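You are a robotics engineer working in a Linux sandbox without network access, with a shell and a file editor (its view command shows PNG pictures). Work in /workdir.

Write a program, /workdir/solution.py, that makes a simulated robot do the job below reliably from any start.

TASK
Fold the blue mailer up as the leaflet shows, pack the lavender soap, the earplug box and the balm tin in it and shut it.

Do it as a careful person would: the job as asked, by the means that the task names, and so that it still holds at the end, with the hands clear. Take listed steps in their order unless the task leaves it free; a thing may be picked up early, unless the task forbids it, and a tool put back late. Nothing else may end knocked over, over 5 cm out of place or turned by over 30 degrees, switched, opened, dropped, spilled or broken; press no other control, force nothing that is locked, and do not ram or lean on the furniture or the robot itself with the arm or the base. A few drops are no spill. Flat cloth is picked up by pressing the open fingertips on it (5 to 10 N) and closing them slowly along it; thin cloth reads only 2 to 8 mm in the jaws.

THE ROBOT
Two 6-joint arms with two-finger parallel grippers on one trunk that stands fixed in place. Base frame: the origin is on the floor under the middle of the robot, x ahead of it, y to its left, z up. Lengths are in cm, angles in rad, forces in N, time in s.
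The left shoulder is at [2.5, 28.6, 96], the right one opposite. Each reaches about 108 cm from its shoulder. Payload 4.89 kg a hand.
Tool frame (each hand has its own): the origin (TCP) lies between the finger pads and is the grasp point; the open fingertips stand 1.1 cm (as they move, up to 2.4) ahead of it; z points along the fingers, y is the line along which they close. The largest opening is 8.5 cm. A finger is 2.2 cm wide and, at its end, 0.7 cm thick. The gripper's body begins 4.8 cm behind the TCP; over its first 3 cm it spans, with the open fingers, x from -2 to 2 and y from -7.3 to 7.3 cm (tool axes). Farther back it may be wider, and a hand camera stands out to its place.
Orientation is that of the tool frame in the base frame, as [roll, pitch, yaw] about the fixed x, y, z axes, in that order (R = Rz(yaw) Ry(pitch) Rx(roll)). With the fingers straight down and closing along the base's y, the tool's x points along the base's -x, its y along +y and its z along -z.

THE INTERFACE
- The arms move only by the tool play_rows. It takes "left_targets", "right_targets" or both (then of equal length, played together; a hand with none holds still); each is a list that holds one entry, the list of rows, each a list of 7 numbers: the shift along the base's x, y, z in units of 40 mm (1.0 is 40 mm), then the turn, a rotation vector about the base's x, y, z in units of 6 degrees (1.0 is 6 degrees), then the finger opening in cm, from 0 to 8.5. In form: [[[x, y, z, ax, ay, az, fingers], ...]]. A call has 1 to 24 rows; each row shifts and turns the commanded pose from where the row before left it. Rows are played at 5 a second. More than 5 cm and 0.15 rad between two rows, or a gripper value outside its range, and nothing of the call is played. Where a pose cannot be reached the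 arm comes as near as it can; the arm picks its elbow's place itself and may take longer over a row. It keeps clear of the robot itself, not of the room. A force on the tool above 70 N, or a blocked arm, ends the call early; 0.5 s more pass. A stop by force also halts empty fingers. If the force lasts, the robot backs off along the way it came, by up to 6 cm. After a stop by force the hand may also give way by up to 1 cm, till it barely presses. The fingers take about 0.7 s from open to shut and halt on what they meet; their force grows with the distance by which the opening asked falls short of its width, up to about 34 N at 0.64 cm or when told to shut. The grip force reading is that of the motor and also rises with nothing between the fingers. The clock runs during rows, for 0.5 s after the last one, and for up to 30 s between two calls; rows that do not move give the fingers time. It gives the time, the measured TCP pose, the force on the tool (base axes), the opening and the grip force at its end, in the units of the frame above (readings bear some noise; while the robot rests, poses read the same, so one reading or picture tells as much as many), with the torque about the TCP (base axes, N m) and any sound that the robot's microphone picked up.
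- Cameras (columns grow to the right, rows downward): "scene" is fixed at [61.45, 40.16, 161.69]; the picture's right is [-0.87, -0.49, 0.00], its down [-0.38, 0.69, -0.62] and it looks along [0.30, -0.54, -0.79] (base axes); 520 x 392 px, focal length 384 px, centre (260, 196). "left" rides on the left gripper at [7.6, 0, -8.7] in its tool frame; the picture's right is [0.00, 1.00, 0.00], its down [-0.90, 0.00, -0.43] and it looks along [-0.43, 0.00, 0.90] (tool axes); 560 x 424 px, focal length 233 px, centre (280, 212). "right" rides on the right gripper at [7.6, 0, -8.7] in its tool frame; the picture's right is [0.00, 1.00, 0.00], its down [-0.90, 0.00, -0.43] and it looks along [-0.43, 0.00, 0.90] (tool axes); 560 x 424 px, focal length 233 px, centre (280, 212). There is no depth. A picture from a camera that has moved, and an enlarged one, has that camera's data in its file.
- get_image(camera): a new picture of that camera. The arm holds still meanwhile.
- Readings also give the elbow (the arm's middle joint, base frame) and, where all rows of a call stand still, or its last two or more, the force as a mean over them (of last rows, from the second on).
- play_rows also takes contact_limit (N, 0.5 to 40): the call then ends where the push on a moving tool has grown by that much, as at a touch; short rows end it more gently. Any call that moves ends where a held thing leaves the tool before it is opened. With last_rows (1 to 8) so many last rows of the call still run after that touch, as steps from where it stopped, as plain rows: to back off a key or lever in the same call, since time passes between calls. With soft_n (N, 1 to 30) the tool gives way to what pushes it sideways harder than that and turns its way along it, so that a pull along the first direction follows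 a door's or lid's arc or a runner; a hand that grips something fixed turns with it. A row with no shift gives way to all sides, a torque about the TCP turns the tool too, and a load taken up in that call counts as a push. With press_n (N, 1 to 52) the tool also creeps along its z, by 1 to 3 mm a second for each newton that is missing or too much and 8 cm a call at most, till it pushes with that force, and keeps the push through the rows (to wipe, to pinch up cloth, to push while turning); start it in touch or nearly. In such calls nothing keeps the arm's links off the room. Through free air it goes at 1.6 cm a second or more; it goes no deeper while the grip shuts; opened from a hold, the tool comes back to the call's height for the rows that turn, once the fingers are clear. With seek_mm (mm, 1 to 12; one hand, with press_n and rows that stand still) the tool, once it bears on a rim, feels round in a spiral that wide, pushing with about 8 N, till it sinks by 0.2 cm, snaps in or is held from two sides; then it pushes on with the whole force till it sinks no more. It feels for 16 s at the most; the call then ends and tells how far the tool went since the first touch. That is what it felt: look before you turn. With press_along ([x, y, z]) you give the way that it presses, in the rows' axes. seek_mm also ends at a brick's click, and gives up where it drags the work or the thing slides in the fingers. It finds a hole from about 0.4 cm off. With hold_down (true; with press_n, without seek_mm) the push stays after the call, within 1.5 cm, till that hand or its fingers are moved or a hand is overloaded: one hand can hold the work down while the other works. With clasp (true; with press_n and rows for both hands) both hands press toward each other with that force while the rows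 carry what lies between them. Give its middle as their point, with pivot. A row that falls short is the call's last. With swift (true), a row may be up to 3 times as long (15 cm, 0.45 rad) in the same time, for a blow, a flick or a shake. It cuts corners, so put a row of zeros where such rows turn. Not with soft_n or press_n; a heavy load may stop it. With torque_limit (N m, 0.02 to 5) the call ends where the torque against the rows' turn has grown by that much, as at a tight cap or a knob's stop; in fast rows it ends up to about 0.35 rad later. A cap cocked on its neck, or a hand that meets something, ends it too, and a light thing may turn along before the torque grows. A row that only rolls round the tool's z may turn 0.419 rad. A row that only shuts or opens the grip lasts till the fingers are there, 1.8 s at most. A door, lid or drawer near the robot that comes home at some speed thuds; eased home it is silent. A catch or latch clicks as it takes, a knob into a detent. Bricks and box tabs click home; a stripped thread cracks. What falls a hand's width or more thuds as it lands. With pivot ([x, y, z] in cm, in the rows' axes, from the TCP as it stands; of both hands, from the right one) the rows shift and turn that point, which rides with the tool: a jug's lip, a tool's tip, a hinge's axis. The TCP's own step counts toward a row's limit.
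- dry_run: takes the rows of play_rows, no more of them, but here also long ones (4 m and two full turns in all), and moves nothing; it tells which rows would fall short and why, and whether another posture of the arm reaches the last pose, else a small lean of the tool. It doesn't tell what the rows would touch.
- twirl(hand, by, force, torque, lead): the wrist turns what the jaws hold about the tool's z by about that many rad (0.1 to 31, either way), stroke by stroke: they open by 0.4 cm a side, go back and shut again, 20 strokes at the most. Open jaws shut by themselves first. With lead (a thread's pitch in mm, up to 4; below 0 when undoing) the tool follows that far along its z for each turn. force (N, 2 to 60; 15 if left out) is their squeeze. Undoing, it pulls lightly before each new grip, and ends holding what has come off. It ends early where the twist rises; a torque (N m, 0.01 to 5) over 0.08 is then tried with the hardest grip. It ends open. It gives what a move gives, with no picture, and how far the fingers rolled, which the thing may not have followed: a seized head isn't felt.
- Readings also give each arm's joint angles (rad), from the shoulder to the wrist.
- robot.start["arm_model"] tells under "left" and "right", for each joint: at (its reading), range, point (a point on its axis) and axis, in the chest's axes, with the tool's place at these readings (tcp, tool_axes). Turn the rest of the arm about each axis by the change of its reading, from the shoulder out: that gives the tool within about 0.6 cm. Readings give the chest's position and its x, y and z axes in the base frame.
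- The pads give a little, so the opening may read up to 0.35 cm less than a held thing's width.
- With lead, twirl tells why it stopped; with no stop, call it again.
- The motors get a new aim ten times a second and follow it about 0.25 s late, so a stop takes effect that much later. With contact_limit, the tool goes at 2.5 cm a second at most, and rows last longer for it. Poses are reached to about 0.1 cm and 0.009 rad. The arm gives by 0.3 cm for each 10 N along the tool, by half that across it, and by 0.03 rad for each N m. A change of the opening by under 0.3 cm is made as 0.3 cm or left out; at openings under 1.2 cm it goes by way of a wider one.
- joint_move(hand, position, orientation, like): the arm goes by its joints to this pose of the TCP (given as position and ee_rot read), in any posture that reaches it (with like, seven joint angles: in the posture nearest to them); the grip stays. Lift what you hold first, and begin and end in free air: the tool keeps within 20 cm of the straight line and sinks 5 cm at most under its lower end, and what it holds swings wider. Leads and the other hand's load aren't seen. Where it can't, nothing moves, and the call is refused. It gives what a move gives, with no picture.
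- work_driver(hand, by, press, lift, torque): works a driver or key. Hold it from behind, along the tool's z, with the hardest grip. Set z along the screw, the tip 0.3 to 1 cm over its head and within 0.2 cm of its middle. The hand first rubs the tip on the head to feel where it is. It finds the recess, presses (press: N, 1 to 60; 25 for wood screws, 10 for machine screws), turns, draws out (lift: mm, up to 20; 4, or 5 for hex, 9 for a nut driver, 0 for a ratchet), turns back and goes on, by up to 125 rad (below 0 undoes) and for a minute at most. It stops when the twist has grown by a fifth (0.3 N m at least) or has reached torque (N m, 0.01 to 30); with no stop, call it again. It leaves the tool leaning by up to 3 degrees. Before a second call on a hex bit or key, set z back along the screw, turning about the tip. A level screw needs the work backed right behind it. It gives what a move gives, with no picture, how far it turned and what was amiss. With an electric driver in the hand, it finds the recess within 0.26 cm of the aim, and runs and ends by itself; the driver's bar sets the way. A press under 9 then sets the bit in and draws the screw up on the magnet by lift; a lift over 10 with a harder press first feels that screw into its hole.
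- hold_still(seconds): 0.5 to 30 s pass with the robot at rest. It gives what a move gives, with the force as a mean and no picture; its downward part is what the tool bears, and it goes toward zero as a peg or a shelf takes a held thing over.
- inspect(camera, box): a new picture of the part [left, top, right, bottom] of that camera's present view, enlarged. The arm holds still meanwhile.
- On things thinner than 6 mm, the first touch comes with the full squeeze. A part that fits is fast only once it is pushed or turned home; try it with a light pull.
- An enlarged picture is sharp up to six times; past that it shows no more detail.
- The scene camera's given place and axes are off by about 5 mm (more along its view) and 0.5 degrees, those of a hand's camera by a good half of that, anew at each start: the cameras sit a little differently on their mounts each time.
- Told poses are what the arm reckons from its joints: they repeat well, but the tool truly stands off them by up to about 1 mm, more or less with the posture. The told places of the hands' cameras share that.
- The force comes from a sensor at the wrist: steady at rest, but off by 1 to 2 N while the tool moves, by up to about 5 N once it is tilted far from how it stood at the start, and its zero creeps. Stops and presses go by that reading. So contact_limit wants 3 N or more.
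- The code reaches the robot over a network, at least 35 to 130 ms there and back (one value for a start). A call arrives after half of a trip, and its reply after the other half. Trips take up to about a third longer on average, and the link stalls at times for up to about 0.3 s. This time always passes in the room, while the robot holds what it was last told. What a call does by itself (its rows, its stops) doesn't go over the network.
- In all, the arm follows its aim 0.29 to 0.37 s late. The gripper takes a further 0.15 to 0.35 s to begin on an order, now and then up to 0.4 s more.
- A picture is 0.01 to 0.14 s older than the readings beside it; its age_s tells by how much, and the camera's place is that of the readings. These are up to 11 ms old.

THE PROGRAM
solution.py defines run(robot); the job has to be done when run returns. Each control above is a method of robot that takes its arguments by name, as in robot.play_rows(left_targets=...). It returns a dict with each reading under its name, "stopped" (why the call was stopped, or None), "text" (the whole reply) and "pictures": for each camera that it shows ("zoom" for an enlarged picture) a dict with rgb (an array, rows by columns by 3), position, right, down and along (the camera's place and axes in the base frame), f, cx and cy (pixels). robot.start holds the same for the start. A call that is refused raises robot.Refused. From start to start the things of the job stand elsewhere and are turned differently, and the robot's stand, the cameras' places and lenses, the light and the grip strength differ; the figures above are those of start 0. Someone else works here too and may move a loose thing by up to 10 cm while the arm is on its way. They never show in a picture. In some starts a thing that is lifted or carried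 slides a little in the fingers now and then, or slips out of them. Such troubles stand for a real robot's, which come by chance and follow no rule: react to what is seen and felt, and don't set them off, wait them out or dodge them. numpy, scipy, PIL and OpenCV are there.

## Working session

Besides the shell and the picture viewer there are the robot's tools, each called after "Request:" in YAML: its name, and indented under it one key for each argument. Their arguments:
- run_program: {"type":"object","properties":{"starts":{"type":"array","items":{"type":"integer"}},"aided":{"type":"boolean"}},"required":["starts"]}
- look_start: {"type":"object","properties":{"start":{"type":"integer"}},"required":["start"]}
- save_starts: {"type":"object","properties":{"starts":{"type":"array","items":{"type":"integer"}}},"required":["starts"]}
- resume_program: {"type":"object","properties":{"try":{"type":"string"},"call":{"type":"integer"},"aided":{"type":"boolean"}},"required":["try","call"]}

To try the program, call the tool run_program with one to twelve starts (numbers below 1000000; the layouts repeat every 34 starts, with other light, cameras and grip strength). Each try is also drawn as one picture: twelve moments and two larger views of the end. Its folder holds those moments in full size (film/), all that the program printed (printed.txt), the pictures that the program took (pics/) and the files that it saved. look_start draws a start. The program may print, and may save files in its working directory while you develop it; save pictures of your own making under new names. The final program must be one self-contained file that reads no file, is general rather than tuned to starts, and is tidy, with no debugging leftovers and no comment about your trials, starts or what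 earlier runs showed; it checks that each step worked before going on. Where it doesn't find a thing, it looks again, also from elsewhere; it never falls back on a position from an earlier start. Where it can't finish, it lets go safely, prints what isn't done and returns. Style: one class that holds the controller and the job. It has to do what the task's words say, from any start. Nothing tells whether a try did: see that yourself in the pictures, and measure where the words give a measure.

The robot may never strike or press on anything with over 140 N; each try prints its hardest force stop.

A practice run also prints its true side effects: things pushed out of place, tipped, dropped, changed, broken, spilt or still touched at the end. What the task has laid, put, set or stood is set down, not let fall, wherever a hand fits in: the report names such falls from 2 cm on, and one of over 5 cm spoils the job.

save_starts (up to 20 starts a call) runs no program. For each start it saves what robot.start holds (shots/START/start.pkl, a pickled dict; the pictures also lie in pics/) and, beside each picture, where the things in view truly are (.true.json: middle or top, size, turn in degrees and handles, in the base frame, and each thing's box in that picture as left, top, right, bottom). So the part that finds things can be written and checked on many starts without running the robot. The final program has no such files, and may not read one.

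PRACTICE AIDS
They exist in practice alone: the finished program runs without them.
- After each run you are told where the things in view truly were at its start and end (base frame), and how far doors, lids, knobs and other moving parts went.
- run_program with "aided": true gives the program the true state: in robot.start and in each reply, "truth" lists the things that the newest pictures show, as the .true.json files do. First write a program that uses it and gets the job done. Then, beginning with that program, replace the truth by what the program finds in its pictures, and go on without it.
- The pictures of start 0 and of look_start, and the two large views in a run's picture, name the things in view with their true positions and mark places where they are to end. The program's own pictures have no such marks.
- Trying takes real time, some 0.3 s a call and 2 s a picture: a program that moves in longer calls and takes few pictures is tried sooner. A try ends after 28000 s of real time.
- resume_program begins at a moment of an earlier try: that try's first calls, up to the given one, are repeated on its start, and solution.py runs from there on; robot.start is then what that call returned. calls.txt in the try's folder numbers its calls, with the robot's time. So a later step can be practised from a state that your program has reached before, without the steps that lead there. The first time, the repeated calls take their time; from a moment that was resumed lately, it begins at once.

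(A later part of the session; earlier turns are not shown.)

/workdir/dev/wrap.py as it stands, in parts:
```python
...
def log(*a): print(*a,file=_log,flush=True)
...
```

Request:
run_program:
  starts: [11,23,29,33,10,7]
  aided: true

```text
start 11: the program ran to its end; ended at 103 s after 60 calls; force stops 0; side effects: none; picture: runs/037_start11/film.png
truly, at the start (base frame, cm): blue mailer middle [72.5, -37.4, 74.1], turned -41.0 degrees; lavender soap middle [74.5, -5.7, 75.8], turned -17.0 degrees; blue mailer inside top [72.8, -37.1, 74.3], turned -41.0 degrees; earplug box middle [77.1, 2.7, 75.7], turned -17.0 degrees; balm tin middle [73.9, -70.7, 75.7], turned -139.0 degrees; blue mailer left front ear middle [59.0, -37.3, 74.1], turned to -0.0 degrees (shut 90.0, open 0.0); blue mailer front wall middle [66.6, -44.2, 74.1], turned to 0.0 degrees (shut 90.0, open 0.0); blue mailer left wall top middle [60.2, -26.6, 74.2], turned to 0.0 degrees (shut 90.0, open 0.0); blue mailer left inner wall middle [57.1, -24.0, 74.2], turned to -0.0 degrees (shut 90.0, open 0.0); blue mailer left outer wall middle [63.4, -29.4, 74.2], turned to 0.0 degrees (shut 90.0, open 0.0); blue mailer right front ear middle [74.4, -50.9, 74.1], turned to -0.0 degrees (shut 90.0, open 0.0); blue mailer left back ear middle [70.6, -24.0, 74.1], turned to 0.0 degrees (shut 90.0, open 0.0)
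truly, at the end (base frame, cm): blue mailer middle [60.1, -33.3, 74.2], turned -89.0 degrees; lavender soap middle [74.5, -5.7, 75.8], turned -17.0 degrees; blue mailer inside top [60.5, -33.3, 74.3], turned -89.0 degrees; earplug box middle [77.1, 2.7, 75.7], turned -17.0 degrees; balm tin middle [73.9, -70.7, 75.7], turned -139.0 degrees; blue mailer left inner wall middle [59.9, -12.8, 74.2], turned to -0.0 degrees (shut 90.0, open 0.0); blue mailer right inner wall middle [60.4, -53.8, 74.2], turned to 0.3 degrees (shut 90.0, open 0.0); blue mailer left wall top middle [59.9, -16.9, 74.2], turned to 0.1 degrees (shut 90.0, open 0.0); blue mailer right wall top middle [60.3, -49.7, 74.2], turned to 0.3 degrees (shut 90.0, open 0.0); blue mailer left outer wall middle [60.0, -21.1, 74.2], turned to 0.0 degrees (shut 90.0, open 0.0); blue mailer right outer wall middle [60.3, -45.5, 74.2], turned to 0.0 degrees (shut 90.0, open 0.0); long cork mat middle [75.8, -1.7, 74.4], turned 73.0 degrees; small cork mat middle [73.9, -70.7, 74.4], turned -49.0 degrees; blue mailer right front ear middle [51.4, -43.7, 74.2], turned to 0.0 degrees (shut 90.0, open 0.0); blue mailer left front ear middle [51.2, -23.1, 74.2], turned to 0.0 degrees (shut 90.0, open 0.0); blue mailer left back ear middle [68.9, -22.9, 74.2], turned to 0.0 degrees (shut 90.0, open 0.0)
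truly, parts that move: blue mailer left front ear turns from 90 (shut) to 0 (open) degrees: -0 at the start, -0 to -0 on the way, 0 at the end; blue mailer front wall turns from 90 (shut) to 0 (open) degrees: 0 at the start, 0 to 0 on the way, 0 at the end; blue mailer left wall top turns from 90 (shut) to 0 (open) degrees: 0 at the start, 0 to 0.1 on the way, 0.1 at the end; blue mailer left inner wall turns from 90 (shut) to 0 (open) degrees: -0 at the start, -0 to -0 on the way, -0 at the end; blue mailer left outer wall turns from 90 (shut) to 0 (open) degrees: 0 at the start, 0 to 0 on the way, 0 at the end; blue mailer right front ear turns from 90 (shut) to 0 (open) degrees: -0 at the start, -0 to -0 on the way, 0 at the end; blue mailer left back ear turns from 90 (shut) to 0 (open) degrees: 0 at the start, 0 to 0 on the way, 0 at the end; blue mailer left lid wing turns from 90 (shut) to 0 (open) degrees: 0 at the start, 0 to 0 on the way, 0 at the end
While clearing the hands: a move ended early: out of reach
While clearing the hands: a move ended early: out of reach
While clearing the hands: a move ended early: out of reach
Stopped: a move ended early: out of reach. Not done: raise the back wall, raise the front wall, lock the right side, lock the left side, pack the lavender soap, pack the earplug box, pack the balm tin, crease the flap, crease the left wing, crease the right wing, shut the lid.

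start 23: the program ran to its end; ended at 612 s after 283 calls; force stops 0; side effects: none; picture: runs/037_start23/film.png
truly, at the start (base frame, cm): blue mailer middle [75.9, -14.5, 74.1], turned -115.0 degrees; lavender soap middle [73.8, 18.9, 75.8], turned 170.0 degrees; blue mailer inside top [76.3, -14.7, 74.3], turned -115.0 degrees; earplug box middle [72.3, 10.3, 75.7], turned 170.0 degrees; balm tin middle [75.3, -53.6, 75.7], turned -11.0 degrees; blue mailer right inner wall middle [67.2, -33.0, 74.1], turned to 0.0 degrees (shut 90.0, open 0.0); blue mailer right wall top middle [68.9, -29.3, 74.1], turned to 0.0 degrees (shut 90.0, open 0.0); long cork mat middle [73.1, 14.8, 74.4], turned -100.0 degrees; small cork mat middle [75.3, -53.6, 74.4], turned 79.0 degrees; blue mailer right outer wall middle [70.7, -25.6, 74.1], turned to -0.0 degrees (shut 90.0, open 0.0); blue mailer right back ear middle [79.5, -27.6, 74.1], turned to -0.0 degrees (shut 90.0, open 0.0); blue mailer right front ear middle [63.5, -20.0, 74.1], turned to -0.0 degrees (shut 90.0, open 0.0); blue mailer left front ear middle [72.3, -1.5, 74.1], turned to -0.0 degrees (shut 90.0, open 0.0); blue mailer right lid wing middle [87.6, -31.2, 74.1], turned to 0.0 degrees (shut 90.0, open 0.0); blue mailer left inner wall middle [84.7, 4.0, 74.2], turned to -0.0 degrees (shut 90.0, open 0.0); blue mailer back wall middle [84.1, -18.4, 74.1], turned to -0.0 degrees (shut 90.0, open 0.0)
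truly, at the end (base frame, cm): long cork mat middle [72.6, 14.9, 74.4], turned -103.0 degrees; blue mailer left wall top middle [70.3, 1.3, 81.9], turned to 87.4 degrees (shut 90.0, open 0.0); blue mailer right wall top middle [70.1, -14.7, 81.9], turned to 86.5 degrees (shut 90.0, open 0.0); blue mailer left outer wall middle [70.3, 1.6, 78.0], turned to 89.7 degrees (shut 90.0, open 0.0); blue mailer left lid wing middle [70.4, 0.4, 79.1], turned to 91.9 degrees (shut 90.0, open 0.0); blue mailer right outer wall middle [70.1, -15.1, 78.0], turned to 89.7 degrees (shut 90.0, open 0.0); blue mailer right lid wing middle [70.2, -13.9, 79.1], turned to 91.3 degrees (shut 90.0, open 0.0); blue mailer left inner wall middle [70.3, 0.9, 78.1], turned to 92.0 degrees (shut 90.0, open 0.0); blue mailer right inner wall middle [70.1, -14.4, 78.1], turned to 92.9 degrees (shut 90.0, open 0.0); small cork mat middle [75.3, -53.6, 74.4], turned 79.0 degrees; blue mailer lid middle [70.2, -6.7, 81.9], turned to 88.2 degrees (shut 90.0, open 0.0); blue mailer tuck flap middle [65.3, -6.7, 78.5], turned to 91.4 degrees (shut 90.0, open 0.0); blue mailer front wall middle [65.0, -6.6, 78.0], turned to 89.4 degrees (shut 90.0, open 0.0); blue mailer back wall middle [75.3, -6.8, 78.0], turned to 90.9 degrees (shut 90.0, open 0.0)
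truly, parts that move: blue mailer right inner wall turns from 90 (shut) to 0 (open) degrees: 0 at the start, 0 to 102.8 on the way, 92.9 at the end; blue mailer right wall top turns from 90 (shut) to 0 (open) degrees: 0 at the start, 0 to 96.2 on the way, 86.5 at the end; blue mailer right outer wall turns from 90 (shut) to 0 (open) degrees: -0 at the start, -0 to 90.3 on the way, 89.7 at the end; blue mailer right back ear turns from 90 (shut) to 0 (open) degrees: -0 at the start, -2.3 to 169.4 on the way, 89.5 at the end; blue mailer right front ear turns from 90 (shut) to 0 (open) degrees: -0 at the start, -1.1 to 172 on the way, 89.5 at the end; blue mailer left front ear turns from 90 (shut) to 0 (open) degrees: -0 at the start, -1.1 to 166.9 on the way, 89.8 at the end; blue mailer right lid wing turns from 90 (shut) to 0 (open) degrees: 0 at the start, 0 to 159.8 on the way, 91.3 at the end; blue mailer left inner wall turns from 90 (shut) to 0 (open) degrees: -0 at the start, -0 to 109.6 on the way, 92 at the end
The mailer is folded, packed and shut.

start 29: the program ran to its end; ended at 379 s after 192 calls; force stops 1, the hardest at 70 N; side effects: none; picture: runs/037_start29/film.png
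truly, at the start (base frame, cm): blue mailer middle [70.0, -35.2, 74.1], turned -111.0 degrees; lavender soap middle [85.8, -8.3, 75.8], turned -30.0 degrees; blue mailer inside top [70.4, -35.3, 74.3], turned -111.0 degrees; earplug box middle [90.3, -0.7, 75.7], turned -30.0 degrees; balm tin middle [72.2, -70.6, 75.7], turned 76.0 degrees; blue mailer right inner wall middle [62.7, -54.2, 74.1], turned to 0.0 degrees (shut 90.0, open 0.0); blue mailer right wall top middle [64.1, -50.4, 74.1], turned to 0.0 degrees (shut 90.0, open 0.0); blue mailer right outer wall middle [65.6, -46.5, 74.1], turned to -0.0 degrees (shut 90.0, open 0.0); blue mailer right front ear middle [58.1, -41.5, 74.1], turned to -0.0 degrees (shut 90.0, open 0.0); blue mailer right back ear middle [74.6, -47.9, 74.1], turned to -0.0 degrees (shut 90.0, open 0.0); blue mailer front wall middle [61.7, -31.9, 74.1], turned to 0.0 degrees (shut 90.0, open 0.0); small cork mat middle [72.2, -70.6, 74.4], turned 166.0 degrees; blue mailer right lid wing middle [82.9, -50.9, 74.1], turned to 0.0 degrees (shut 90.0, open 0.0); blue mailer back wall middle [78.5, -38.4, 74.1], turned to -0.0 degrees (shut 90.0, open 0.0); blue mailer lid middle [86.7, -41.6, 74.1], turned to -0.0 degrees (shut 90.0, open 0.0); blue mailer left front ear middle [65.5, -22.4, 74.1], turned to -0.0 degrees (shut 90.0, open 0.0)
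truly, at the end (base frame, cm): blue mailer middle [61.4, -16.3, 74.1], turned -87.0 degrees; lavender soap middle [85.8, -8.3, 75.8], turned -30.0 degrees; blue mailer inside top [61.8, -16.3, 74.3], turned -87.0 degrees; earplug box middle [90.3, -0.7, 75.7], turned -30.0 degrees; balm tin middle [72.2, -70.6, 75.7], turned 76.0 degrees; blue mailer right inner wall middle [62.0, -28.9, 84.2], turned to 1.5 degrees (shut 90.0, open 0.0); blue mailer left lid wing middle [70.8, -5.8, 85.7], turned to 0.0 degrees (shut 90.0, open 0.0); blue mailer right wall top middle [62.1, -29.7, 80.2], turned to 53.1 degrees (shut 90.0, open 0.0); blue mailer left inner wall middle [60.3, 4.1, 74.2], turned to 0.0 degrees (shut 90.0, open 0.0); blue mailer right lid wing middle [71.9, -25.8, 85.7], turned to 0.0 degrees (shut 90.0, open 0.0); blue mailer left wall top middle [60.5, 0.0, 74.2], turned to 0.1 degrees (shut 90.0, open 0.0); blue mailer left front ear middle [57.3, -8.7, 78.2], turned to 94.0 degrees (shut 90.0, open 0.0); blue mailer left back ear middle [65.4, -8.4, 78.4], turned to 96.0 degrees (shut 90.0, open 0.0); blue mailer right outer wall middle [61.9, -27.2, 77.0], turned to 48.0 degrees (shut 90.0, open 0.0); blue mailer left outer wall middle [60.7, -4.2, 74.1], turned to -0.0 degrees (shut 90.0, open 0.0); blue mailer right front ear middle [58.1, -24.1, 78.2], turned to 99.5 degrees (shut 90.0, open 0.0)
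truly, parts that move: blue mailer right inner wall turns from 90 (shut) to 0 (open) degrees: 0 at the start, 0 to 10.4 on the way, 1.5 at the end; blue mailer right wall top turns from 90 (shut) to 0 (open) degrees: 0 at the start, 0 to 93.3 on the way, 53.1 at the end; blue mailer right outer wall turns from 90 (shut) to 0 (open) degrees: -0 at the start, -0 to 87.3 on the way, 48 at the end; blue mailer right front ear turns from 90 (shut) to 0 (open) degrees: -0 at the start, -0 to 172 on the way, 99.5 at the end; blue mailer right back ear turns from 90 (shut) to 0 (open) degrees: -0 at the start, -3.7 to 169.8 on the way, 97.2 at the end; blue mailer front wall turns from 90 (shut) to 0 (open) degrees: 0 at the start, -6.2 to 133.7 on the way, 78.1 at the end; blue mailer right lid wing turns from 90 (shut) to 0 (open) degrees: 0 at the start, 0 to 0 on the way, 0 at the end; blue mailer back wall turns from 90 (shut) to 0 (open) degrees: -0 at the start, -0.9 to 136.6 on the way, 67.1 at the end
Stopped: the mailer has been moved. Not done: lock the right side, lock the left side, pack the lavender soap, pack the earplug box, pack the balm tin, crease the flap, crease the left wing, crease the right wing, shut the lid.

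start 33: the program ran to its end; ended at 624 s after 287 calls; force stops 0; side effects: none; picture: runs/037_start33/film.png
truly, at the start (base frame, cm): blue mailer middle [74.3, -21.5, 74.1], turned -76.0 degrees; lavender soap middle [94.7, 8.9, 75.8], turned 71.0 degrees; blue mailer inside top [74.7, -21.4, 74.3], turned -76.0 degrees; earplug box middle [86.3, 11.7, 75.7], turned 71.0 degrees; balm tin middle [88.9, -54.2, 75.7], turned -133.0 degrees; blue mailer left inner wall middle [69.5, -1.6, 74.2], turned to -0.0 degrees (shut 90.0, open 0.0); blue mailer left wall top middle [70.5, -5.6, 74.2], turned to 0.0 degrees (shut 90.0, open 0.0); blue mailer right front ear middle [68.1, -33.5, 74.1], turned to -0.0 degrees (shut 90.0, open 0.0); blue mailer left front ear middle [63.3, -13.6, 74.1], turned to -0.0 degrees (shut 90.0, open 0.0); blue mailer left outer wall middle [71.5, -9.6, 74.2], turned to 0.0 degrees (shut 90.0, open 0.0); blue mailer right inner wall middle [79.1, -41.4, 74.1], turned to 0.0 degrees (shut 90.0, open 0.0); blue mailer right wall top middle [78.2, -37.4, 74.1], turned to 0.0 degrees (shut 90.0, open 0.0); blue mailer right outer wall middle [77.2, -33.3, 74.1], turned to -0.0 degrees (shut 90.0, open 0.0); blue mailer front wall middle [65.6, -23.6, 74.1], turned to 0.0 degrees (shut 90.0, open 0.0); blue mailer left back ear middle [80.5, -9.4, 74.1], turned to 0.0 degrees (shut 90.0, open 0.0); small cork mat middle [88.9, -54.2, 74.4], turned -43.0 degrees
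truly, at the end (base frame, cm): blue mailer right wall top middle [70.3, -11.7, 81.9], turned to 88.9 degrees (shut 90.0, open 0.0); blue mailer left wall top middle [69.7, 4.3, 81.9], turned to 87.8 degrees (shut 90.0, open 0.0); blue mailer right lid wing middle [70.3, -10.8, 79.2], turned to 90.6 degrees (shut 90.0, open 0.0); blue mailer right outer wall middle [70.4, -12.0, 78.0], turned to 89.7 degrees (shut 90.0, open 0.0); blue mailer left lid wing middle [69.7, 3.5, 79.2], turned to 90.1 degrees (shut 90.0, open 0.0); blue mailer left outer wall middle [69.6, 4.7, 78.0], turned to 89.7 degrees (shut 90.0, open 0.0); blue mailer lid middle [70.0, -3.7, 82.1], turned to 86.5 degrees (shut 90.0, open 0.0); blue mailer front wall middle [64.8, -3.9, 78.0], turned to 89.4 degrees (shut 90.0, open 0.0); blue mailer back wall middle [75.1, -3.5, 78.0], turned to 91.0 degrees (shut 90.0, open 0.0); long cork mat middle [90.7, 10.3, 74.4], turned 161.0 degrees; small cork mat middle [88.9, -54.2, 74.4], turned -43.0 degrees
truly, parts that move: blue mailer left inner wall turns from 90 (shut) to 0 (open) degrees: -0 at the start, -0 to 103.5 on the way, 91.6 at the end; blue mailer left wall top turns from 90 (shut) to 0 (open) degrees: 0 at the start, 0 to 98.4 on the way, 87.8 at the end; blue mailer right front ear turns from 90 (shut) to 0 (open) degrees: -0 at the start, -0 to 170.8 on the way, 89.5 at the end; blue mailer left front ear turns from 90 (shut) to 0 (open) degrees: -0 at the start, -0 to 167.7 on the way, 90 at the end; blue mailer left outer wall turns from 90 (shut) to 0 (open) degrees: 0 at the start, -1.1 to 90.2 on the way, 89.7 at the end; blue mailer right inner wall turns from 90 (shut) to 0 (open) degrees: 0 at the start, 0 to 110.1 on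 the way, 90.5 at the end; blue mailer right wall top turns from 90 (shut) to 0 (open) degrees: 0 at the start, 0 to 98.2 on the way, 88.9 at the end; blue mailer right outer wall turns from 90 (shut) to 0 (open) degrees: -0 at the start, -0 to 90.1 on the way, 89.7 at the end
The mailer is folded, packed and shut.

start 10: the program ran to its end; ended at 674 s after 321 calls; force stops 0; side effects: none; picture: runs/037_start10/film.png
truly, at the start (base frame, cm): blue mailer middle [75.1, -12.1, 74.1], turned -134.0 degrees; lavender soap middle [70.9, 25.7, 75.8], turned 176.0 degrees; blue mailer inside top [75.3, -12.3, 74.3], turned -134.0 degrees; earplug box middle [70.3, 16.9, 75.7], turned 176.0 degrees; balm tin middle [86.3, -49.8, 75.7], turned 73.0 degrees; long cork mat middle [70.6, 21.5, 74.4], turned -94.0 degrees; blue mailer right back ear middle [74.2, -25.6, 74.1], turned to -0.0 degrees (shut 90.0, open 0.0); blue mailer right lid wing middle [80.7, -31.6, 74.1], turned to 0.0 degrees (shut 90.0, open 0.0); blue mailer right inner wall middle [60.8, -26.7, 74.1], turned to 0.0 degrees (shut 90.0, open 0.0); blue mailer right wall top middle [63.6, -23.8, 74.1], turned to 0.0 degrees (shut 90.0, open 0.0); blue mailer right outer wall middle [66.5, -20.8, 74.1], turned to -0.0 degrees (shut 90.0, open 0.0); blue mailer left front ear middle [75.9, 1.5, 74.1], turned to -0.0 degrees (shut 90.0, open 0.0); blue mailer front wall middle [68.7, -5.8, 74.1], turned to 0.0 degrees (shut 90.0, open 0.0); blue mailer back wall middle [81.5, -18.4, 74.1], turned to -0.0 degrees (shut 90.0, open 0.0); blue mailer lid middle [87.8, -24.5, 74.1], turned to -0.0 degrees (shut 90.0, open 0.0); small cork mat middle [86.3, -49.8, 74.4], turned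 163.0 degrees
truly, at the end (base frame, cm): long cork mat middle [70.6, 21.5, 74.4], turned -94.0 degrees; blue mailer left wall top middle [65.2, 4.1, 81.9], turned to 84.4 degrees (shut 90.0, open 0.0); blue mailer right wall top middle [64.9, -11.9, 81.9], turned to 87.7 degrees (shut 90.0, open 0.0); blue mailer left lid wing middle [65.2, 3.3, 79.1], turned to 89.9 degrees (shut 90.0, open 0.0); blue mailer left outer wall middle [65.2, 4.4, 78.0], turned to 89.7 degrees (shut 90.0, open 0.0); blue mailer right outer wall middle [64.9, -12.3, 78.0], turned to 89.7 degrees (shut 90.0, open 0.0); blue mailer right lid wing middle [65.0, -11.1, 79.1], turned to 91.4 degrees (shut 90.0, open 0.0); blue mailer lid middle [65.1, -3.9, 82.0], turned to 87.5 degrees (shut 90.0, open 0.0); blue mailer front wall middle [59.8, -3.9, 78.0], turned to 89.4 degrees (shut 90.0, open 0.0); blue mailer back wall middle [70.1, -4.0, 78.0], turned to 91.0 degrees (shut 90.0, open 0.0); small cork mat middle [86.3, -49.8, 74.4], turned 163.0 degrees
truly, parts that move: blue mailer right back ear turns from 90 (shut) to 0 (open) degrees: -0 at the start, -2.1 to 172 on the way, 89.5 at the end; blue mailer right lid wing turns from 90 (shut) to 0 (open) degrees: 0 at the start, 0 to 160.1 on the way, 91.4 at the end; blue mailer right inner wall turns from 90 (shut) to 0 (open) degrees: 0 at the start, 0 to 109.1 on the way, 91.8 at the end; blue mailer right wall top turns from 90 (shut) to 0 (open) degrees: 0 at the start, 0 to 99.1 on the way, 87.7 at the end; blue mailer right outer wall turns from 90 (shut) to 0 (open) degrees: -0 at the start, -0 to 90.4 on the way, 89.7 at the end; blue mailer left front ear turns from 90 (shut) to 0 (open) degrees: -0 at the start, -0.6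 to 166.3 on the way, 89.7 at the end; blue mailer front wall turns from 90 (shut) to 0 (open) degrees: 0 at the start, -7.1 to 134.6 on the way, 89.4 at the end; blue mailer back wall turns from 90 (shut) to 0 (open) degrees: -0 at the start, -0.9 to 135.5 on the way, 91 at the end
The mailer is folded, packed and shut.

start 7: the program ran to its end; ended at 491 s after 237 calls; force stops 0; side effects: none; picture: runs/037_start7/film.png
truly, at the start (base frame, cm): blue mailer middle [72.3, -20.1, 74.1], turned -65.0 degrees; lavender soap middle [91.8, 12.3, 75.8], turned -166.0 degrees; blue mailer inside top [72.7, -19.9, 74.3], turned -65.0 degrees; earplug box middle [93.9, 3.8, 75.7], turned -166.0 degrees; balm tin middle [87.1, -51.3, 75.7], turned 51.0 degrees; blue mailer right front ear middle [68.6, -33.1, 74.1], turned to -0.0 degrees (shut 90.0, open 0.0); blue mailer front wall middle [64.2, -23.8, 74.1], turned to 0.0 degrees (shut 90.0, open 0.0); blue mailer left inner wall middle [63.8, -1.5, 74.2], turned to -0.0 degrees (shut 90.0, open 0.0); blue mailer right outer wall middle [77.4, -31.2, 74.1], turned to -0.0 degrees (shut 90.0, open 0.0); blue mailer right wall top middle [79.2, -35.0, 74.1], turned to 0.0 degrees (shut 90.0, open 0.0); blue mailer right inner wall middle [80.9, -38.7, 74.1], turned to 0.0 degrees (shut 90.0, open 0.0); blue mailer left wall top middle [65.5, -5.2, 74.2], turned to 0.0 degrees (shut 90.0, open 0.0); blue mailer left outer wall middle [67.2, -9.0, 74.2], turned to 0.0 degrees (shut 90.0, open 0.0); blue mailer left back ear middle [76.1, -7.0, 74.1], turned to 0.0 degrees (shut 90.0, open 0.0); blue mailer left front ear middle [60.0, -14.4, 74.1], turned to -0.0 degrees (shut 90.0,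 open 0.0); blue mailer left lid wing middle [84.2, -3.6, 74.1], turned to 0.0 degrees (shut 90.0, open 0.0)
truly, at the end (base frame, cm): blue mailer middle [70.0, -4.3, 74.1], turned -91.0 degrees; lavender soap middle [70.4, -4.6, 75.2], turned 179.0 degrees; blue mailer inside top [70.4, -4.3, 74.3], turned -91.0 degrees; earplug box middle [93.9, 3.9, 75.7], turned -167.0 degrees; balm tin middle [87.1, -51.3, 75.7], turned 51.0 degrees; blue mailer right lid wing middle [74.9, -14.4, 86.7], turned to 0.0 degrees (shut 90.0, open 0.0); blue mailer left lid wing middle [75.3, 5.6, 86.7], turned to 0.0 degrees (shut 90.0, open 0.0); blue mailer right wall top middle [69.8, -12.3, 81.9], turned to 88.1 degrees (shut 90.0, open 0.0); blue mailer left wall top middle [70.2, 3.7, 81.9], turned to 87.0 degrees (shut 90.0, open 0.0); blue mailer tuck flap middle [74.9, -4.4, 95.3], turned to 0.9 degrees (shut 90.0, open 0.0); blue mailer right outer wall middle [69.8, -12.6, 78.0], turned to 89.6 degrees (shut 90.0, open 0.0); blue mailer left outer wall middle [70.2, 4.1, 78.0], turned to 89.7 degrees (shut 90.0, open 0.0); blue mailer left front ear middle [67.3, 3.8, 77.9], turned to 89.5 degrees (shut 90.0, open 0.0); blue mailer right front ear middle [66.9, -12.2, 77.9], turned to 89.5 degrees (shut 90.0, open 0.0); blue mailer right inner wall middle [69.8, -11.9, 78.1], turned to 91.4 degrees (shut 90.0, open 0.0); blue mailer left inner wall middle [70.2, 3.3, 78.1], turned to 92.5 degrees (shut 90.0, open 0.0)
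truly, parts that move: blue mailer right front ear turns from 90 (shut) to 0 (open) degrees: -0 at the start, -1.3 to 172 on the way, 89.5 at the end; blue mailer front wall turns from 90 (shut) to 0 (open) degrees: 0 at the start, -6.6 to 135.1 on the way, 89.4 at the end; blue mailer left inner wall turns from 90 (shut) to 0 (open) degrees: -0 at the start, -0 to 109.7 on the way, 92.5 at the end; blue mailer right outer wall turns from 90 (shut) to 0 (open) degrees: -0 at the start, -0 to 90.4 on the way, 89.6 at the end; blue mailer right wall top turns from 90 (shut) to 0 (open) degrees: 0 at the start, 0 to 93.8 on the way, 88.1 at the end; blue mailer right inner wall turns from 90 (shut) to 0 (open) degrees: 0 at the start, 0 to 99.6 on the way, 91.4 at the end; blue mailer left wall top turns from 90 (shut) to 0 (open) degrees: 0 at the start, 0 to 99.2 on the way, 87 at the end; blue mailer left outer wall turns from 90 (shut) to 0 (open) degrees: 0 at the start, 0 to 90.4 on the way, 89.7 at the end
Stopped: the earplug box isn't between the fingers. Not done: pack the earplug box, pack the balm tin, crease the flap, crease the left wing, crease the right wing, shut the lid.
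```

```bash
cd /workdir; cat > dev/sum.sh <<'E'
#!/bin/bash
# sum.sh RUN
for d in /workdir/runs/$1_*; do echo "--- $(basename $d): $(grep -v '^$' $d/printed.txt | tr '\n' ' ' | cut -c1-400)"; grep -h "TROUBLE\|END" $d/log.txt | cut -c1-220; done
E
chmod +x dev/sum.sh; dev/sum.sh 037
```

```text
--- 037_start10: The mailer is folded, packed and shut. 
#290 t=606 TROUBLE the lid has sprung back to 85 degrees | L=88 F=91 LWg=90 LWT=84 LIW=95 RWg=91 | d -0.0 0.1 -0 | L 1 -0 -0 w0.00 R 0 0 -2 w0.00
#320 t=674 END | L=88 F=92 LWg=90 LWT=84 LIW=95 RWg=91 | d -0.0 0.1 -0 | L 1 -1 0 w0.00 R 1 0 -0 w0.00
--- 037_start11: While clearing the hands: a move ended early: out of reach While clearing the hands: a move ended early: out of reach While clearing the hands: a move ended early: out of reach Stopped: a move ended early: out of reach. Not done: raise the back wall, raise the front wall, lock the right side, lock the left side, pack the lavender soap, pack the earplug box, pack the balm tin, crease the flap, crea
#33 t=52 TROUBLE a move ended early: out of reach |  | d -0.1 -0.1 0 | L 0 0 4 w8.51 R -1 -1 -1 w0.00
#42 t=71 TROUBLE a move ended early: out of reach |  | d -0.1 -0.1 0 | L 0 0 4 w8.51 R -0 -2 -2 w0.00
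#51 t=89 TROUBLE a move ended early: out of reach |  | d -0.1 -0.1 0 | L 1 -0 4 w8.51 R -0 -2 -2 w0.00
#59 t=103 END |  | d -0.1 -0.0 0 | L 2 -3 -3 w0.00 R -0 -2 -2 w0.00
--- 037_start23: The mailer is folded, packed and shut. 
#282 t=611 END | L=88 F=91 LWg=92 RWg=91 | d 0.1 -0.0 -0 | L 0 -1 1 w0.00 R 1 -0 1 w0.00
--- 037_start29: Stopped: the mailer has been moved. Not done: lock the right side, lock the left side, pack the lavender soap, pack the earplug box, pack the balm tin, crease the flap, crease the left wing, crease the right wing, shut the lid. 
#105 t=240 TROUBLE a move ended early: stopped in row 7 (right hand): the force on the tool passed its limit at 70 N (the readings are from after the stop); the commanded pose is now the measured one | FW=89 BW=88 LFE=94
#130 t=285 TROUBLE the mailer has been moved | FW=79 BW=72 LFE=94 LBE=96 RFE=100 RBE=98 ROW=55 RWT=62 | d 0.2 0.6 0 | L -0 1 -1 w0.00 R 0 0 1 w0.00
#182 t=363 TROUBLE the mailer has been moved | FW=78 BW=67 LFE=94 LBE=96 RFE=100 RBE=97 ROW=54 RWT=60 | d 0.1 0.7 -1 | L 0 1 -0 w0.00 R 0 -0 1 w0.00
#191 t=378 END | FW=78 BW=67 LFE=94 LBE=96 RFE=100 RBE=97 ROW=48 RWT=53 | d 0.1 0.0 -0 | L 0 1 -1 w0.00 R 2 2 -2 w0.00
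--- 037_start33: The mailer is folded, packed and shut. 
#178 t=383 TROUBLE the balm tin has slipped out |  | d 0.1 -0.1 -1 | L -2 -1 -3 w0.00 R 0 0 1 w3.96
#286 t=623 END | L=86 F=93 LWg=90 RWg=91 | d 0.1 -0.2 -1 | L -2 -0 -3 w0.00 R 3 -0 -1 w0.00
--- 037_start7: Stopped: the earplug box isn't between the fingers. Not done: pack the earplug box, pack the balm tin, crease the flap, crease the left wing, crease the right wing, shut the lid. 
#122 t=288 TROUBLE the left tab doesn't click | FW=88 BW=88 LFE=90 LBE=90 LOW=90 LWT=69 LIW=109 RFE=90 RBE=90 ROW=90 RWT=90 RIW=91 | d 0.0 -0.1 -2 | L -2 8 14 w1.16 R 2 -5 0 w0.91
#191 t=416 TROUBLE the earplug box has slipped out |  | d 0.0 -0.1 -1 | L -0 1 -0 w3.55 R -3 3 -0 w0.00
#212 t=451 TROUBLE the earplug box isn't between the fingers |  | d -0.1 0.1 -0 | L -0 1 -0 w3.55 R -0 1 0 w0.00
#230 t=482 TROUBLE the earplug box isn't between the fingers |  | d -0.1 0.1 -0 | L 0 1 -0 w3.55 R -3 3 -0 w0.00
#236 t=491 END |  | d -0.0 0.1 -0 | L -3 0 -2 w0.00 R -3 3 0 w0.00
```

```bash
cd /workdir && grep -v share runs/037_start11/log.txt | head -16 | cut -c1-200; sed -n 30,34p runs/037_start11/calls.txt; echo; grep -v share runs/037_start29/log.txt | sed -n 12,45p | cut -c1-230; echo;  grep -v share runs/037_start7/log.txt | sed -n '20,75p' | cut -c1-200
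```

```text
== survey  #0
== raise_back_wall  #12
#15 t=22 confirm 284/284 |  | d -0.1 -0.0 0 | L 1 -0 -1 w0.00 R -0 -2 -1 w0.00
#22 t=33 look  |  | d -0.0 -0.0 0 | L 2 -2 -2 w0.00 R -0 -2 -2 w0.00
#25 t=37 confirm 270/271 |  | d -0.0 -0.0 0 | L 0 -0 -0 w0.00 R -0 -1 -1 w0.00
#32 t=48 look  |  | d -0.1 -0.1 0 | L 2 -2 -3 w0.00 R 1 -2 -1 w0.00
#33 t=52 TROUBLE a move ended early: out of reach |  | d -0.1 -0.1 0 | L 0 0 4 w8.51 R -1 -1 -1 w0.00
#41 t=66 look  |  | d -0.1 -0.1 0 | L 2 -2 -3 w0.00 R 0 -2 -2 w0.00
#42 t=71 TROUBLE a move ended early: out of reach |  | d -0.1 -0.1 0 | L 0 0 4 w8.51 R -0 -2 -2 w0.00
#50 t=84 look  |  | d -0.1 -0.1 0 | L 2 -2 -2 w0.00 R 0 -1 -1 w0.00
#51 t=89 TROUBLE a move ended early: out of reach |  | d -0.1 -0.1 0 | L 1 -0 4 w8.51 R -0 -2 -2 w0.00
#59 t=103 look  |  | d -0.1 -0.0 0 | L 2 -3 -3 w0.00 R -0 -2 -2 w0.00
#59 t=103 END |  | d -0.1 -0.0 0 | L 2 -3 -3 w0.00 R -0 -2 -2 w0.00
30 47.5 s play_rows
31 47.6 s get_image
32 47.8 s get_image
33 52.3 s play_rows
34 54.1 s play_rows

#51 t=86 confirm 243/244 | BW=75 | d 0.1 0.0 -0 | L 0 0 -0 w0.00 R -0 0 0 w8.52
#54 t=91 held | BW=75 | d 0.1 0.0 -0 | L 0 1 -0 w0.00 R -9 0 33 w8.56
#56 t=98 front wall over | FW=134 BW=75 | d 0.2 0.0 -0 | L -8 0 7 w0.00 R -2 -0 31 w8.60
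#62 t=113 look FW=79 BW=74 | FW=79 BW=75 | d 0.1 0.0 -0 | L 0 0 -1 w0.00 R 1 2 -2 w0.00
== lock_right_side  #62
#64 t=118 confirm 118/125 | FW=79 BW=75 | d 0.1 0.0 -0 | L -1 1 -1 w0.00 R -0 -0 0 w8.48
#66 t=121 held | FW=78 BW=75 | d 0.1 0.0 -0 | L 0 1 -1 w0.00 R -6 -0 30 w8.56
#68 t=129 ear over | FW=70 BW=75 LFE=166 | d 0.1 0.0 -0 | L 1 2 -1 w0.00 R -5 1 30 w8.56
#72 t=144 ear over | FW=70 BW=67 LFE=96 LBE=166 | d 0.1 0.0 -0 | L -2 2 -0 w0.00 R -5 0 30 w8.60
#80 t=168 round ears | FW=76 BW=76 LFE=96 LBE=96 | d 0.1 0.0 -0 | L -0 0 -0 w4.00 R -2 -0 29 w8.60
#83 t=174 drawn down | FW=90 BW=89 LFE=91 LBE=91 | d 0.1 0.0 -0 | L -3 1 13 w0.32 R -2 0 29 w8.60
#86 t=180 look FW=97 BW=87 | FW=90 BW=89 LFE=91 LBE=91 | d 0.3 0.2 -0 | L -3 3 14 w0.32 R 1 2 -2 w0.00
#88 t=190 ear over | FW=90 BW=89 LFE=91 LBE=91 RFE=172 | d 0.4 0.1 -0 | L -2 1 14 w0.32 R 3 1 -3 w0.00
#92 t=203 ear over | FW=90 BW=89 LFE=91 LBE=90 RFE=100 RBE=170 | d 0.2 0.1 -2 | L -1 1 15 w0.32 R 0 1 -2 w0.00
#96 t=214 look FW=97 BW=87 RFE=100 RBE=110 | FW=90 BW=89 LFE=91 LBE=91 RFE=100 RBE=98 | d 0.3 0.3 -0 | L -0 0 15 w0.32 R 1 2 -2 w0.00
#98 t=223 side up | FW=90 BW=89 LFE=91 LBE=92 RFE=100 RBE=98 ROW=87 | d 0.7 0.3 2 | L 1 -1 13 w0.32 R 1 -0 -1 w0.00
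#100 t=228 eased | FW=88 BW=87 LFE=91 LBE=96 RFE=100 RBE=98 ROW=86 RWT=4 RIW=3 | d 1.8 0.3 13 | L 1 1 -1 w0.44 R -1 -0 1 w7.00
   #101 stopped in row 19 (right hand): the held thing left the tool; the commanded pose is now the measured one 
   #102 stopped in row 1 (right hand): the held thing left the tool; the commanded pose is now the measured one 
   #103 stopped in row 1 (right hand): the held thing left the tool; the commanded pose is now the measured one 
#104 t=238 rolled | FW=89 BW=88 LFE=94 LBE=100 RFE=100 RBE=98 ROW=64 RWT=92 RIW=8 | d 2.5 1.0 19 | L 2 -1 0 w0.52 R -9 1 27 w4.08
   #105 stopped in row 7 (right hand): the force on the tool passed its limit at 70 N (the readings are from after the stop); the commanded pose is now the measured one 
#105 t=240 TROUBLE a move ended early: stopped in row 7 (right hand): the force on the tool passed its limit at 70 N (the readings are from after the stop); the commanded pose is now the measured one | FW=89 BW=88 LFE=94 LBE=100 R
#117 t=266 look FW=80 BW=74 LFE=47 LBE=95 RFE=53 RBE=109 ROW=46 RWT=57 RIW=-3 | FW=79 BW=75 LFE=94 LBE=96 RFE=100 RBE=98 ROW=48 RWT=53 | d 0.1 -0.0 0 | L -0 1 -1 w0.00 R 1 2 -2 w0.00
#120 t=271 confirm 147/185 | FW=79 BW=75 LFE=94 LBE=96 RFE=100 RBE=98 ROW=54 RWT=66 RIW=3 | d -0.0 0.5 0 | L 0 0 -0 w0.00 R 0 0 1 w0.00
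#127 t=281 look FW=80 BW=74 LFE=47 LBE=95 RFE=53 RBE=109 ROW=46 RWT=57 RIW=-3 | FW=79 BW=72 LFE=94 LBE=96 RFE=100 RBE=98 ROW=48 RWT=53 | d 0.2 0.0 0 | L -0 1 -1 w0.00 R 1 2 -2 w0.00
#130 t=285 confirm 145/214 | FW=79 BW=72 LFE=94 LBE=96 RFE=100 RBE=98 ROW=55 RWT=62 | d 0.2 0.6 0 | L -0 1 -1 w0.00 R 0 0 1 w0.00
#130 t=285 TROUBLE the mailer has been moved | FW=79 BW=72 LFE=94 LBE=96 RFE=100 RBE=98 ROW=55 RWT=62 | d 0.2 0.6 0 | L -0 1 -1 w0.00 R 0 0 1 w0.00
#139 t=300 look FW=80 BW=71 LFE=50 LBE=96 RFE=93 RBE=102 ROW=46 RWT=57 | FW=78 BW=72 LFE=94 LBE=96 RFE=100 RBE=98 ROW=48 RWT=53 | d 0.1 0.1 -0 | L -1 1 -1 w0.00 R 1 2 -2 w0.00
#142 t=305 confirm 174/212 | FW=78 BW=72 LFE=94 LBE=96 RFE=100 RBE=98 ROW=55 RWT=63 RIW=3 | d 0.1 0.7 -0 | L 0 0 -0 w0.00 R 0 0 1 w0.00
#149 t=315 look FW=80 BW=71 LFE=50 LBE=96 RFE=93 RBE=102 ROW=46 RWT=57 | FW=78 BW=71 LFE=94 LBE=96 RFE=100 RBE=98 ROW=48 RWT=53 | d 0.1 -0.0 0 | L -0 1 -1 w0.00 R 1 2 -2 w0.00
#152 t=319 confirm 167/202 | FW=78 BW=71 LFE=94 LBE=96 RFE=100 RBE=98 ROW=54 RWT=62 | d 0.1 0.6 0 | L 0 0 -0 w0.00 R 0 -0 1 w0.00
#159 t=330 look FW=80 BW=71 LFE=50 LBE=96 RFE=93 RBE=102 ROW=46 RWT=57 | FW=78 BW=69 LFE=94 LBE=96 RFE=100 RBE=97 ROW=48 RWT=53 | d 0.1 0.0 0 | L 0 1 -1 w0.00 R 1 2 -2 w0.00
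#162 t=334 confirm 144/193 | FW=78 BW=69 LFE=94 LBE=96 RFE=100 RBE=97 ROW=54 RWT=61 | d 0.1 0.5 0 | L 0 0 -0 w0.00 R 1 0 0 w0.00

#72 t=142 ear over | FW=71 BW=66 LFE=95 LBE=164 | d 0.0 -0.0 -0 | L -3 1 -0 w0.00 R -2 2 21 w8.57
#80 t=167 round ears | FW=74 BW=75 LFE=95 LBE=95 | d 0.0 -0.0 -0 | L -1 1 0 w4.01 R -1 1 21 w8.57
#83 t=173 drawn down | FW=86 BW=87 LFE=92 LBE=92 | d 0.0 -0.0 -0 | L -7 2 18 w0.32 R -0 1 20 w8.57
#86 t=179 look FW=87 BW=86 L=3 | FW=86 BW=87 LFE=92 LBE=92 | d -0.0 0.2 -0 | L -6 2 18 w0.32 R -3 4 -1 w0.00
#88 t=188 ear over | FW=86 BW=87 LFE=92 LBE=92 RFE=172 | d 0.2 0.2 1 | L -3 2 18 w0.32 R -2 2 -1 w0.00
#92 t=202 ear over | FW=86 BW=87 LFE=92 LBE=91 RFE=99 RBE=172 | d -0.0 0.1 -1 | L -2 0 17 w0.32 R -5 4 -0 w0.00
#96 t=213 look FW=87 BW=86 L=3 RFE=110 RBE=110 | FW=86 BW=87 LFE=92 LBE=91 RFE=99 RBE=100 | d -0.0 0.2 -0 | L -2 1 18 w0.32 R -3 4 -1 w0.00
#98 t=222 side up | FW=86 BW=87 LFE=92 LBE=92 RFE=99 RBE=100 ROW=90 | d 0.2 0.2 1 | L -1 0 17 w0.32 R -1 3 -1 w0.00
#100 t=227 eased | FW=85 BW=86 LFE=91 LBE=92 RFE=99 RBE=100 ROW=87 RWT=3 RIW=3 | d 0.1 0.1 1 | L 0 1 0 w0.32 R -1 1 0 w6.99
#101 t=232 rolled | FW=85 BW=86 LFE=90 LBE=90 RFE=94 RBE=94 ROW=90 RWT=94 RIW=54 | d 0.1 -0.0 1 | L -0 0 -0 w0.29 R 0 2 2 w3.33
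#102 t=237 astride | FW=83 BW=84 LFE=92 LBE=92 RFE=90 RBE=89 ROW=90 RWT=80 RIW=100 | d 0.1 0.1 1 | L -0 0 0 w0.32 R -0 0 0 w1.01
   #103 None heard: click
#103 t=239 seated | FW=84 BW=84 LFE=92 LBE=92 RFE=89 RBE=89 ROW=90 RWT=87 RIW=92 | d 0.1 0.1 1 | L 0 1 -0 w0.32 R -2 -0 10 w1.31
#104 t=241 squeezed | FW=85 BW=86 LFE=93 LBE=94 RFE=89 RBE=89 ROW=90 RWT=89 RIW=92 | d 0.1 0.3 1 | L -0 2 0 w0.32 R 0 -4 10 w1.01
== lock_left_side  #106
#108 t=249 look FW=87 BW=86 L=3 | FW=87 BW=87 LFE=93 LBE=94 RFE=89 RBE=89 ROW=90 RWT=89 RIW=92 | d -0.1 0.1 -1 | L -2 0 -2 w0.00 R 1 -0 11 w0.97
#110 t=258 side up | FW=88 BW=88 LFE=93 LBE=94 LOW=90 RFE=90 RBE=90 ROW=90 RWT=89 RIW=91 | d 0.1 0.1 -2 | L -3 8 -1 w0.00 R 2 -4 10 w0.97
   #112 stopped in row 19 (left hand): the held thing left the tool; the commanded pose is now the measured one 
#113 t=266 rolled | FW=88 BW=88 LFE=93 LBE=93 LOW=90 LWT=99 LIW=49 RFE=89 RBE=89 ROW=90 RWT=90 RIW=91 | d -0.1 0.1 -2 | L -1 -1 2 w3.19 R 0 2 0 w0.91
#114 t=272 astride | FW=88 BW=88 LFE=90 LBE=90 LOW=90 LWT=69 LIW=110 RFE=90 RBE=90 ROW=90 RWT=90 RIW=91 | d -0.1 0.1 -2 | L -3 4 10 w1.08 R 1 1 -1 w0.91
#115 t=274 seated | FW=88 BW=88 LFE=90 LBE=90 LOW=90 LWT=70 LIW=109 RFE=90 RBE=90 ROW=90 RWT=90 RIW=91 | d -0.1 0.1 -2 | L -2 3 14 w1.44 R -1 -0 -1 w0.91
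#116 t=275 squeezed | FW=88 BW=88 LFE=90 LBE=90 LOW=90 LWT=69 LIW=109 RFE=90 RBE=90 ROW=90 RWT=90 RIW=91 | d 0.0 -0.0 -2 | L -3 8 18 w1.12 R -1 -3 1 w0.91
#116 t=275 astride | FW=88 BW=88 LFE=90 LBE=90 LOW=90 LWT=69 LIW=109 RFE=90 RBE=90 ROW=90 RWT=90 RIW=91 | d 0.0 -0.0 -2 | L -3 8 18 w1.12 R -1 -3 1 w0.91
#117 t=278 seated | FW=88 BW=88 LFE=90 LBE=90 LOW=90 LWT=70 LIW=109 RFE=90 RBE=90 ROW=90 RWT=90 RIW=91 | d -0.1 -0.0 -2 | L -3 5 14 w1.41 R 0 -1 -1 w0.91
#118 t=279 squeezed | FW=88 BW=88 LFE=90 LBE=90 LOW=90 LWT=69 LIW=109 RFE=90 RBE=90 ROW=90 RWT=90 RIW=91 | d 0.0 -0.0 -2 | L -3 10 18 w1.12 R -1 -4 0 w0.91
#118 t=279 astride | FW=88 BW=88 LFE=90 LBE=90 LOW=90 LWT=69 LIW=109 RFE=90 RBE=90 ROW=90 RWT=90 RIW=91 | d 0.0 -0.0 -2 | L -3 10 18 w1.12 R -1 -4 0 w0.91
#119 t=282 seated | FW=88 BW=88 LFE=90 LBE=90 LOW=90 LWT=70 LIW=109 RFE=90 RBE=90 ROW=90 RWT=90 RIW=91 | d -0.1 0.1 -2 | L -4 5 14 w1.44 R 1 -1 -1 w0.91
#120 t=284 squeezed | FW=88 BW=88 LFE=90 LBE=90 LOW=90 LWT=69 LIW=109 RFE=90 RBE=90 ROW=90 RWT=90 RIW=91 | d 0.0 -0.0 -2 | L -1 9 15 w1.12 R 1 -4 -0 w0.91
#120 t=284 astride | FW=88 BW=88 LFE=90 LBE=90 LOW=90 LWT=69 LIW=109 RFE=90 RBE=90 ROW=90 RWT=90 RIW=91 | d 0.0 -0.0 -2 | L -1 9 15 w1.12 R 1 -4 -0 w0.91
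#121 t=286 seated | FW=88 BW=88 LFE=90 LBE=90 LOW=90 LWT=70 LIW=109 RFE=90 RBE=90 ROW=90 RWT=90 RIW=91 | d -0.1 -0.0 -2 | L -4 6 14 w1.44 R 1 -2 -1 w0.91
#122 t=288 squeezed | FW=88 BW=88 LFE=90 LBE=90 LOW=90 LWT=69 LIW=109 RFE=90 RBE=90 ROW=90 RWT=90 RIW=91 | d 0.0 -0.1 -2 | L -2 8 14 w1.16 R 2 -5 0 w0.91
#122 t=288 TROUBLE the left tab doesn't click | FW=88 BW=88 LFE=90 LBE=90 LOW=90 LWT=69 LIW=109 RFE=90 RBE=90 ROW=90 RWT=90 RIW=91 | d 0.0 -0.1 -2 | L -2 8 14 w1.16 R 2 -5 0 w0.91
#131 t=305 look FW=87 BW=86 L=3 LOW=113 LWT=7 LIW=7 | FW=88 BW=88 LFE=90 LBE=90 LOW=90 LWT=77 LIW=102 RFE=89 RBE=89 ROW=90 RWT=90 RIW=90 | d -0.0 0.1 -0 | L -2 -0 -2 w0.00 R -3 4 -0 w0.00
#133 t=310 confirm 64/84 | FW=88 BW=88 LFE=90 LBE=90 LOW=90 LWT=77 LIW=102 RFE=89 RBE=89 ROW=90 RWT=90 RIW=90 | d -0.0 0.1 -0 | L -2 0 -2 w0.00 R 0 0 0 w3.00
#137 t=315 look FW=87 BW=86 L=3 LOW=113 LWT=7 LIW=7 | FW=88 BW=88 LFE=90 LBE=90 LOW=90 LWT=77 LIW=102 RFE=90 RBE=90 ROW=90 RWT=90 RIW=91 | d -0.1 -0.1 -1 | L -2 0 -1 w0.00 R 0 1 0 w0.97
#139 t=324 side up | FW=88 BW=88 LFE=90 LBE=90 LOW=90 LWT=78 LIW=102 RFE=90 RBE=90 ROW=90 RWT=90 RIW=91 | d -0.2 -0.3 -1 | L -2 4 0 w0.00 R 0 -2 -0 w0.97
#141 t=331 rolled | FW=88 BW=88 LFE=90 LBE=90 LOW=90 LWT=78 LIW=101 RFE=90 RBE=90 ROW=90 RWT=90 RIW=91 | d -0.2 -0.2 -1 | L 0 0 0 w3.33 R 0 1 0 w0.97
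#142 t=335 astride | FW=88 BW=88 LFE=90 LBE=90 LOW=90 LWT=80 LIW=100 RFE=90 RBE=90 ROW=90 RWT=90 RIW=91 | d -0.2 -0.1 -1 | L -1 -1 0 w0.97 R 0 2 0 w0.97
   #143 None heard: click
#143 t=337 seated | FW=89 BW=88 LFE=90 LBE=90 LOW=90 LWT=86 LIW=93 RFE=90 RBE=90 ROW=90 RWT=90 RIW=91 | d -0.2 -0.2 -1 | L -2 1 10 w1.27 R 1 1 0 w0.97
#144 t=339 squeezed | FW=89 BW=88 LFE=90 LBE=90 LOW=90 LWT=88 LIW=92 RFE=90 RBE=90 ROW=90 RWT=90 RIW=91 | d -0.2 -0.2 -1 | L -4 6 12 w1.01 R 2 -2 0 w0.97
== pack ('lavender soap',) #144
#157 t=360 look FW=87 BW=86 L=3 |  | d -0.0 0.0 -0 | L -3 -0 -2 w0.00 R -3 4 -1 w0.00
#160 t=367 lavender soap seen [91.92 12.3  13.54] |  | d -0.0 0.0 -0 | L -0 1 1 w7.24 R -3 3 -1 w0.00
#162 t=368 lavender soap seen [91.84 12.31 13.45] |  | d -0.0 0.0 -0 | L -0 0 0 w7.24 R -3 3 -1 w0.00
   #164 stopped in row 10 (left hand): touch; the commanded pose now lies on the row's line, as far along as the tool got 
#164 t=372 ground 1.11 |  | d -0.0 0.0 -0 | L -0 0 2 w7.24 R -3 4 -0 w0.00
#166 t=376 gripped |  | d -0.0 0.0 -0 | L 0 0 -0 w4.81 R -3 4 -1 w0.00
#170 t=382 look FW=87 BW=86 L=3 |  | d -0.1 0.3 0 | L 1 0 -0 w4.81 R -3 4 -1 w0.00
   #173 stopped in row 8 (left hand): touch; the commanded pose now lies on the row's line, as far along as the tool got 
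#173 t=391 down |  | d -0.1 0.3 0 | L -0 0 0 w4.81 R -3 3 -0 w0.00
#178 t=400 in tray [70.26 -4.43 -0.56] |  | d -0.1 0.3 0 | L -2 -0 -1 w0.00 R -3 3 0 w0.00
#181 t=401 look FW=87 BW=86 L=3 |  | d -0.1 0.1 -0 | L -2 -0 -2 w0.00 R -3 3 -0 w0.00
== pack ('earplug box',) #181
#184 t=406 earplug box seen [93.98  3.75 12.74] |  | d -0.1 0.1 -0 | L -0 1 0 w6.00 R -3 3 -1 w0.00
#186 t=408 earplug box seen [93.88  3.73 12.22] |  | d -0.1 0.1 -0 | L -0 0 0 w6.00 R -3 3 -0 w0.00
```

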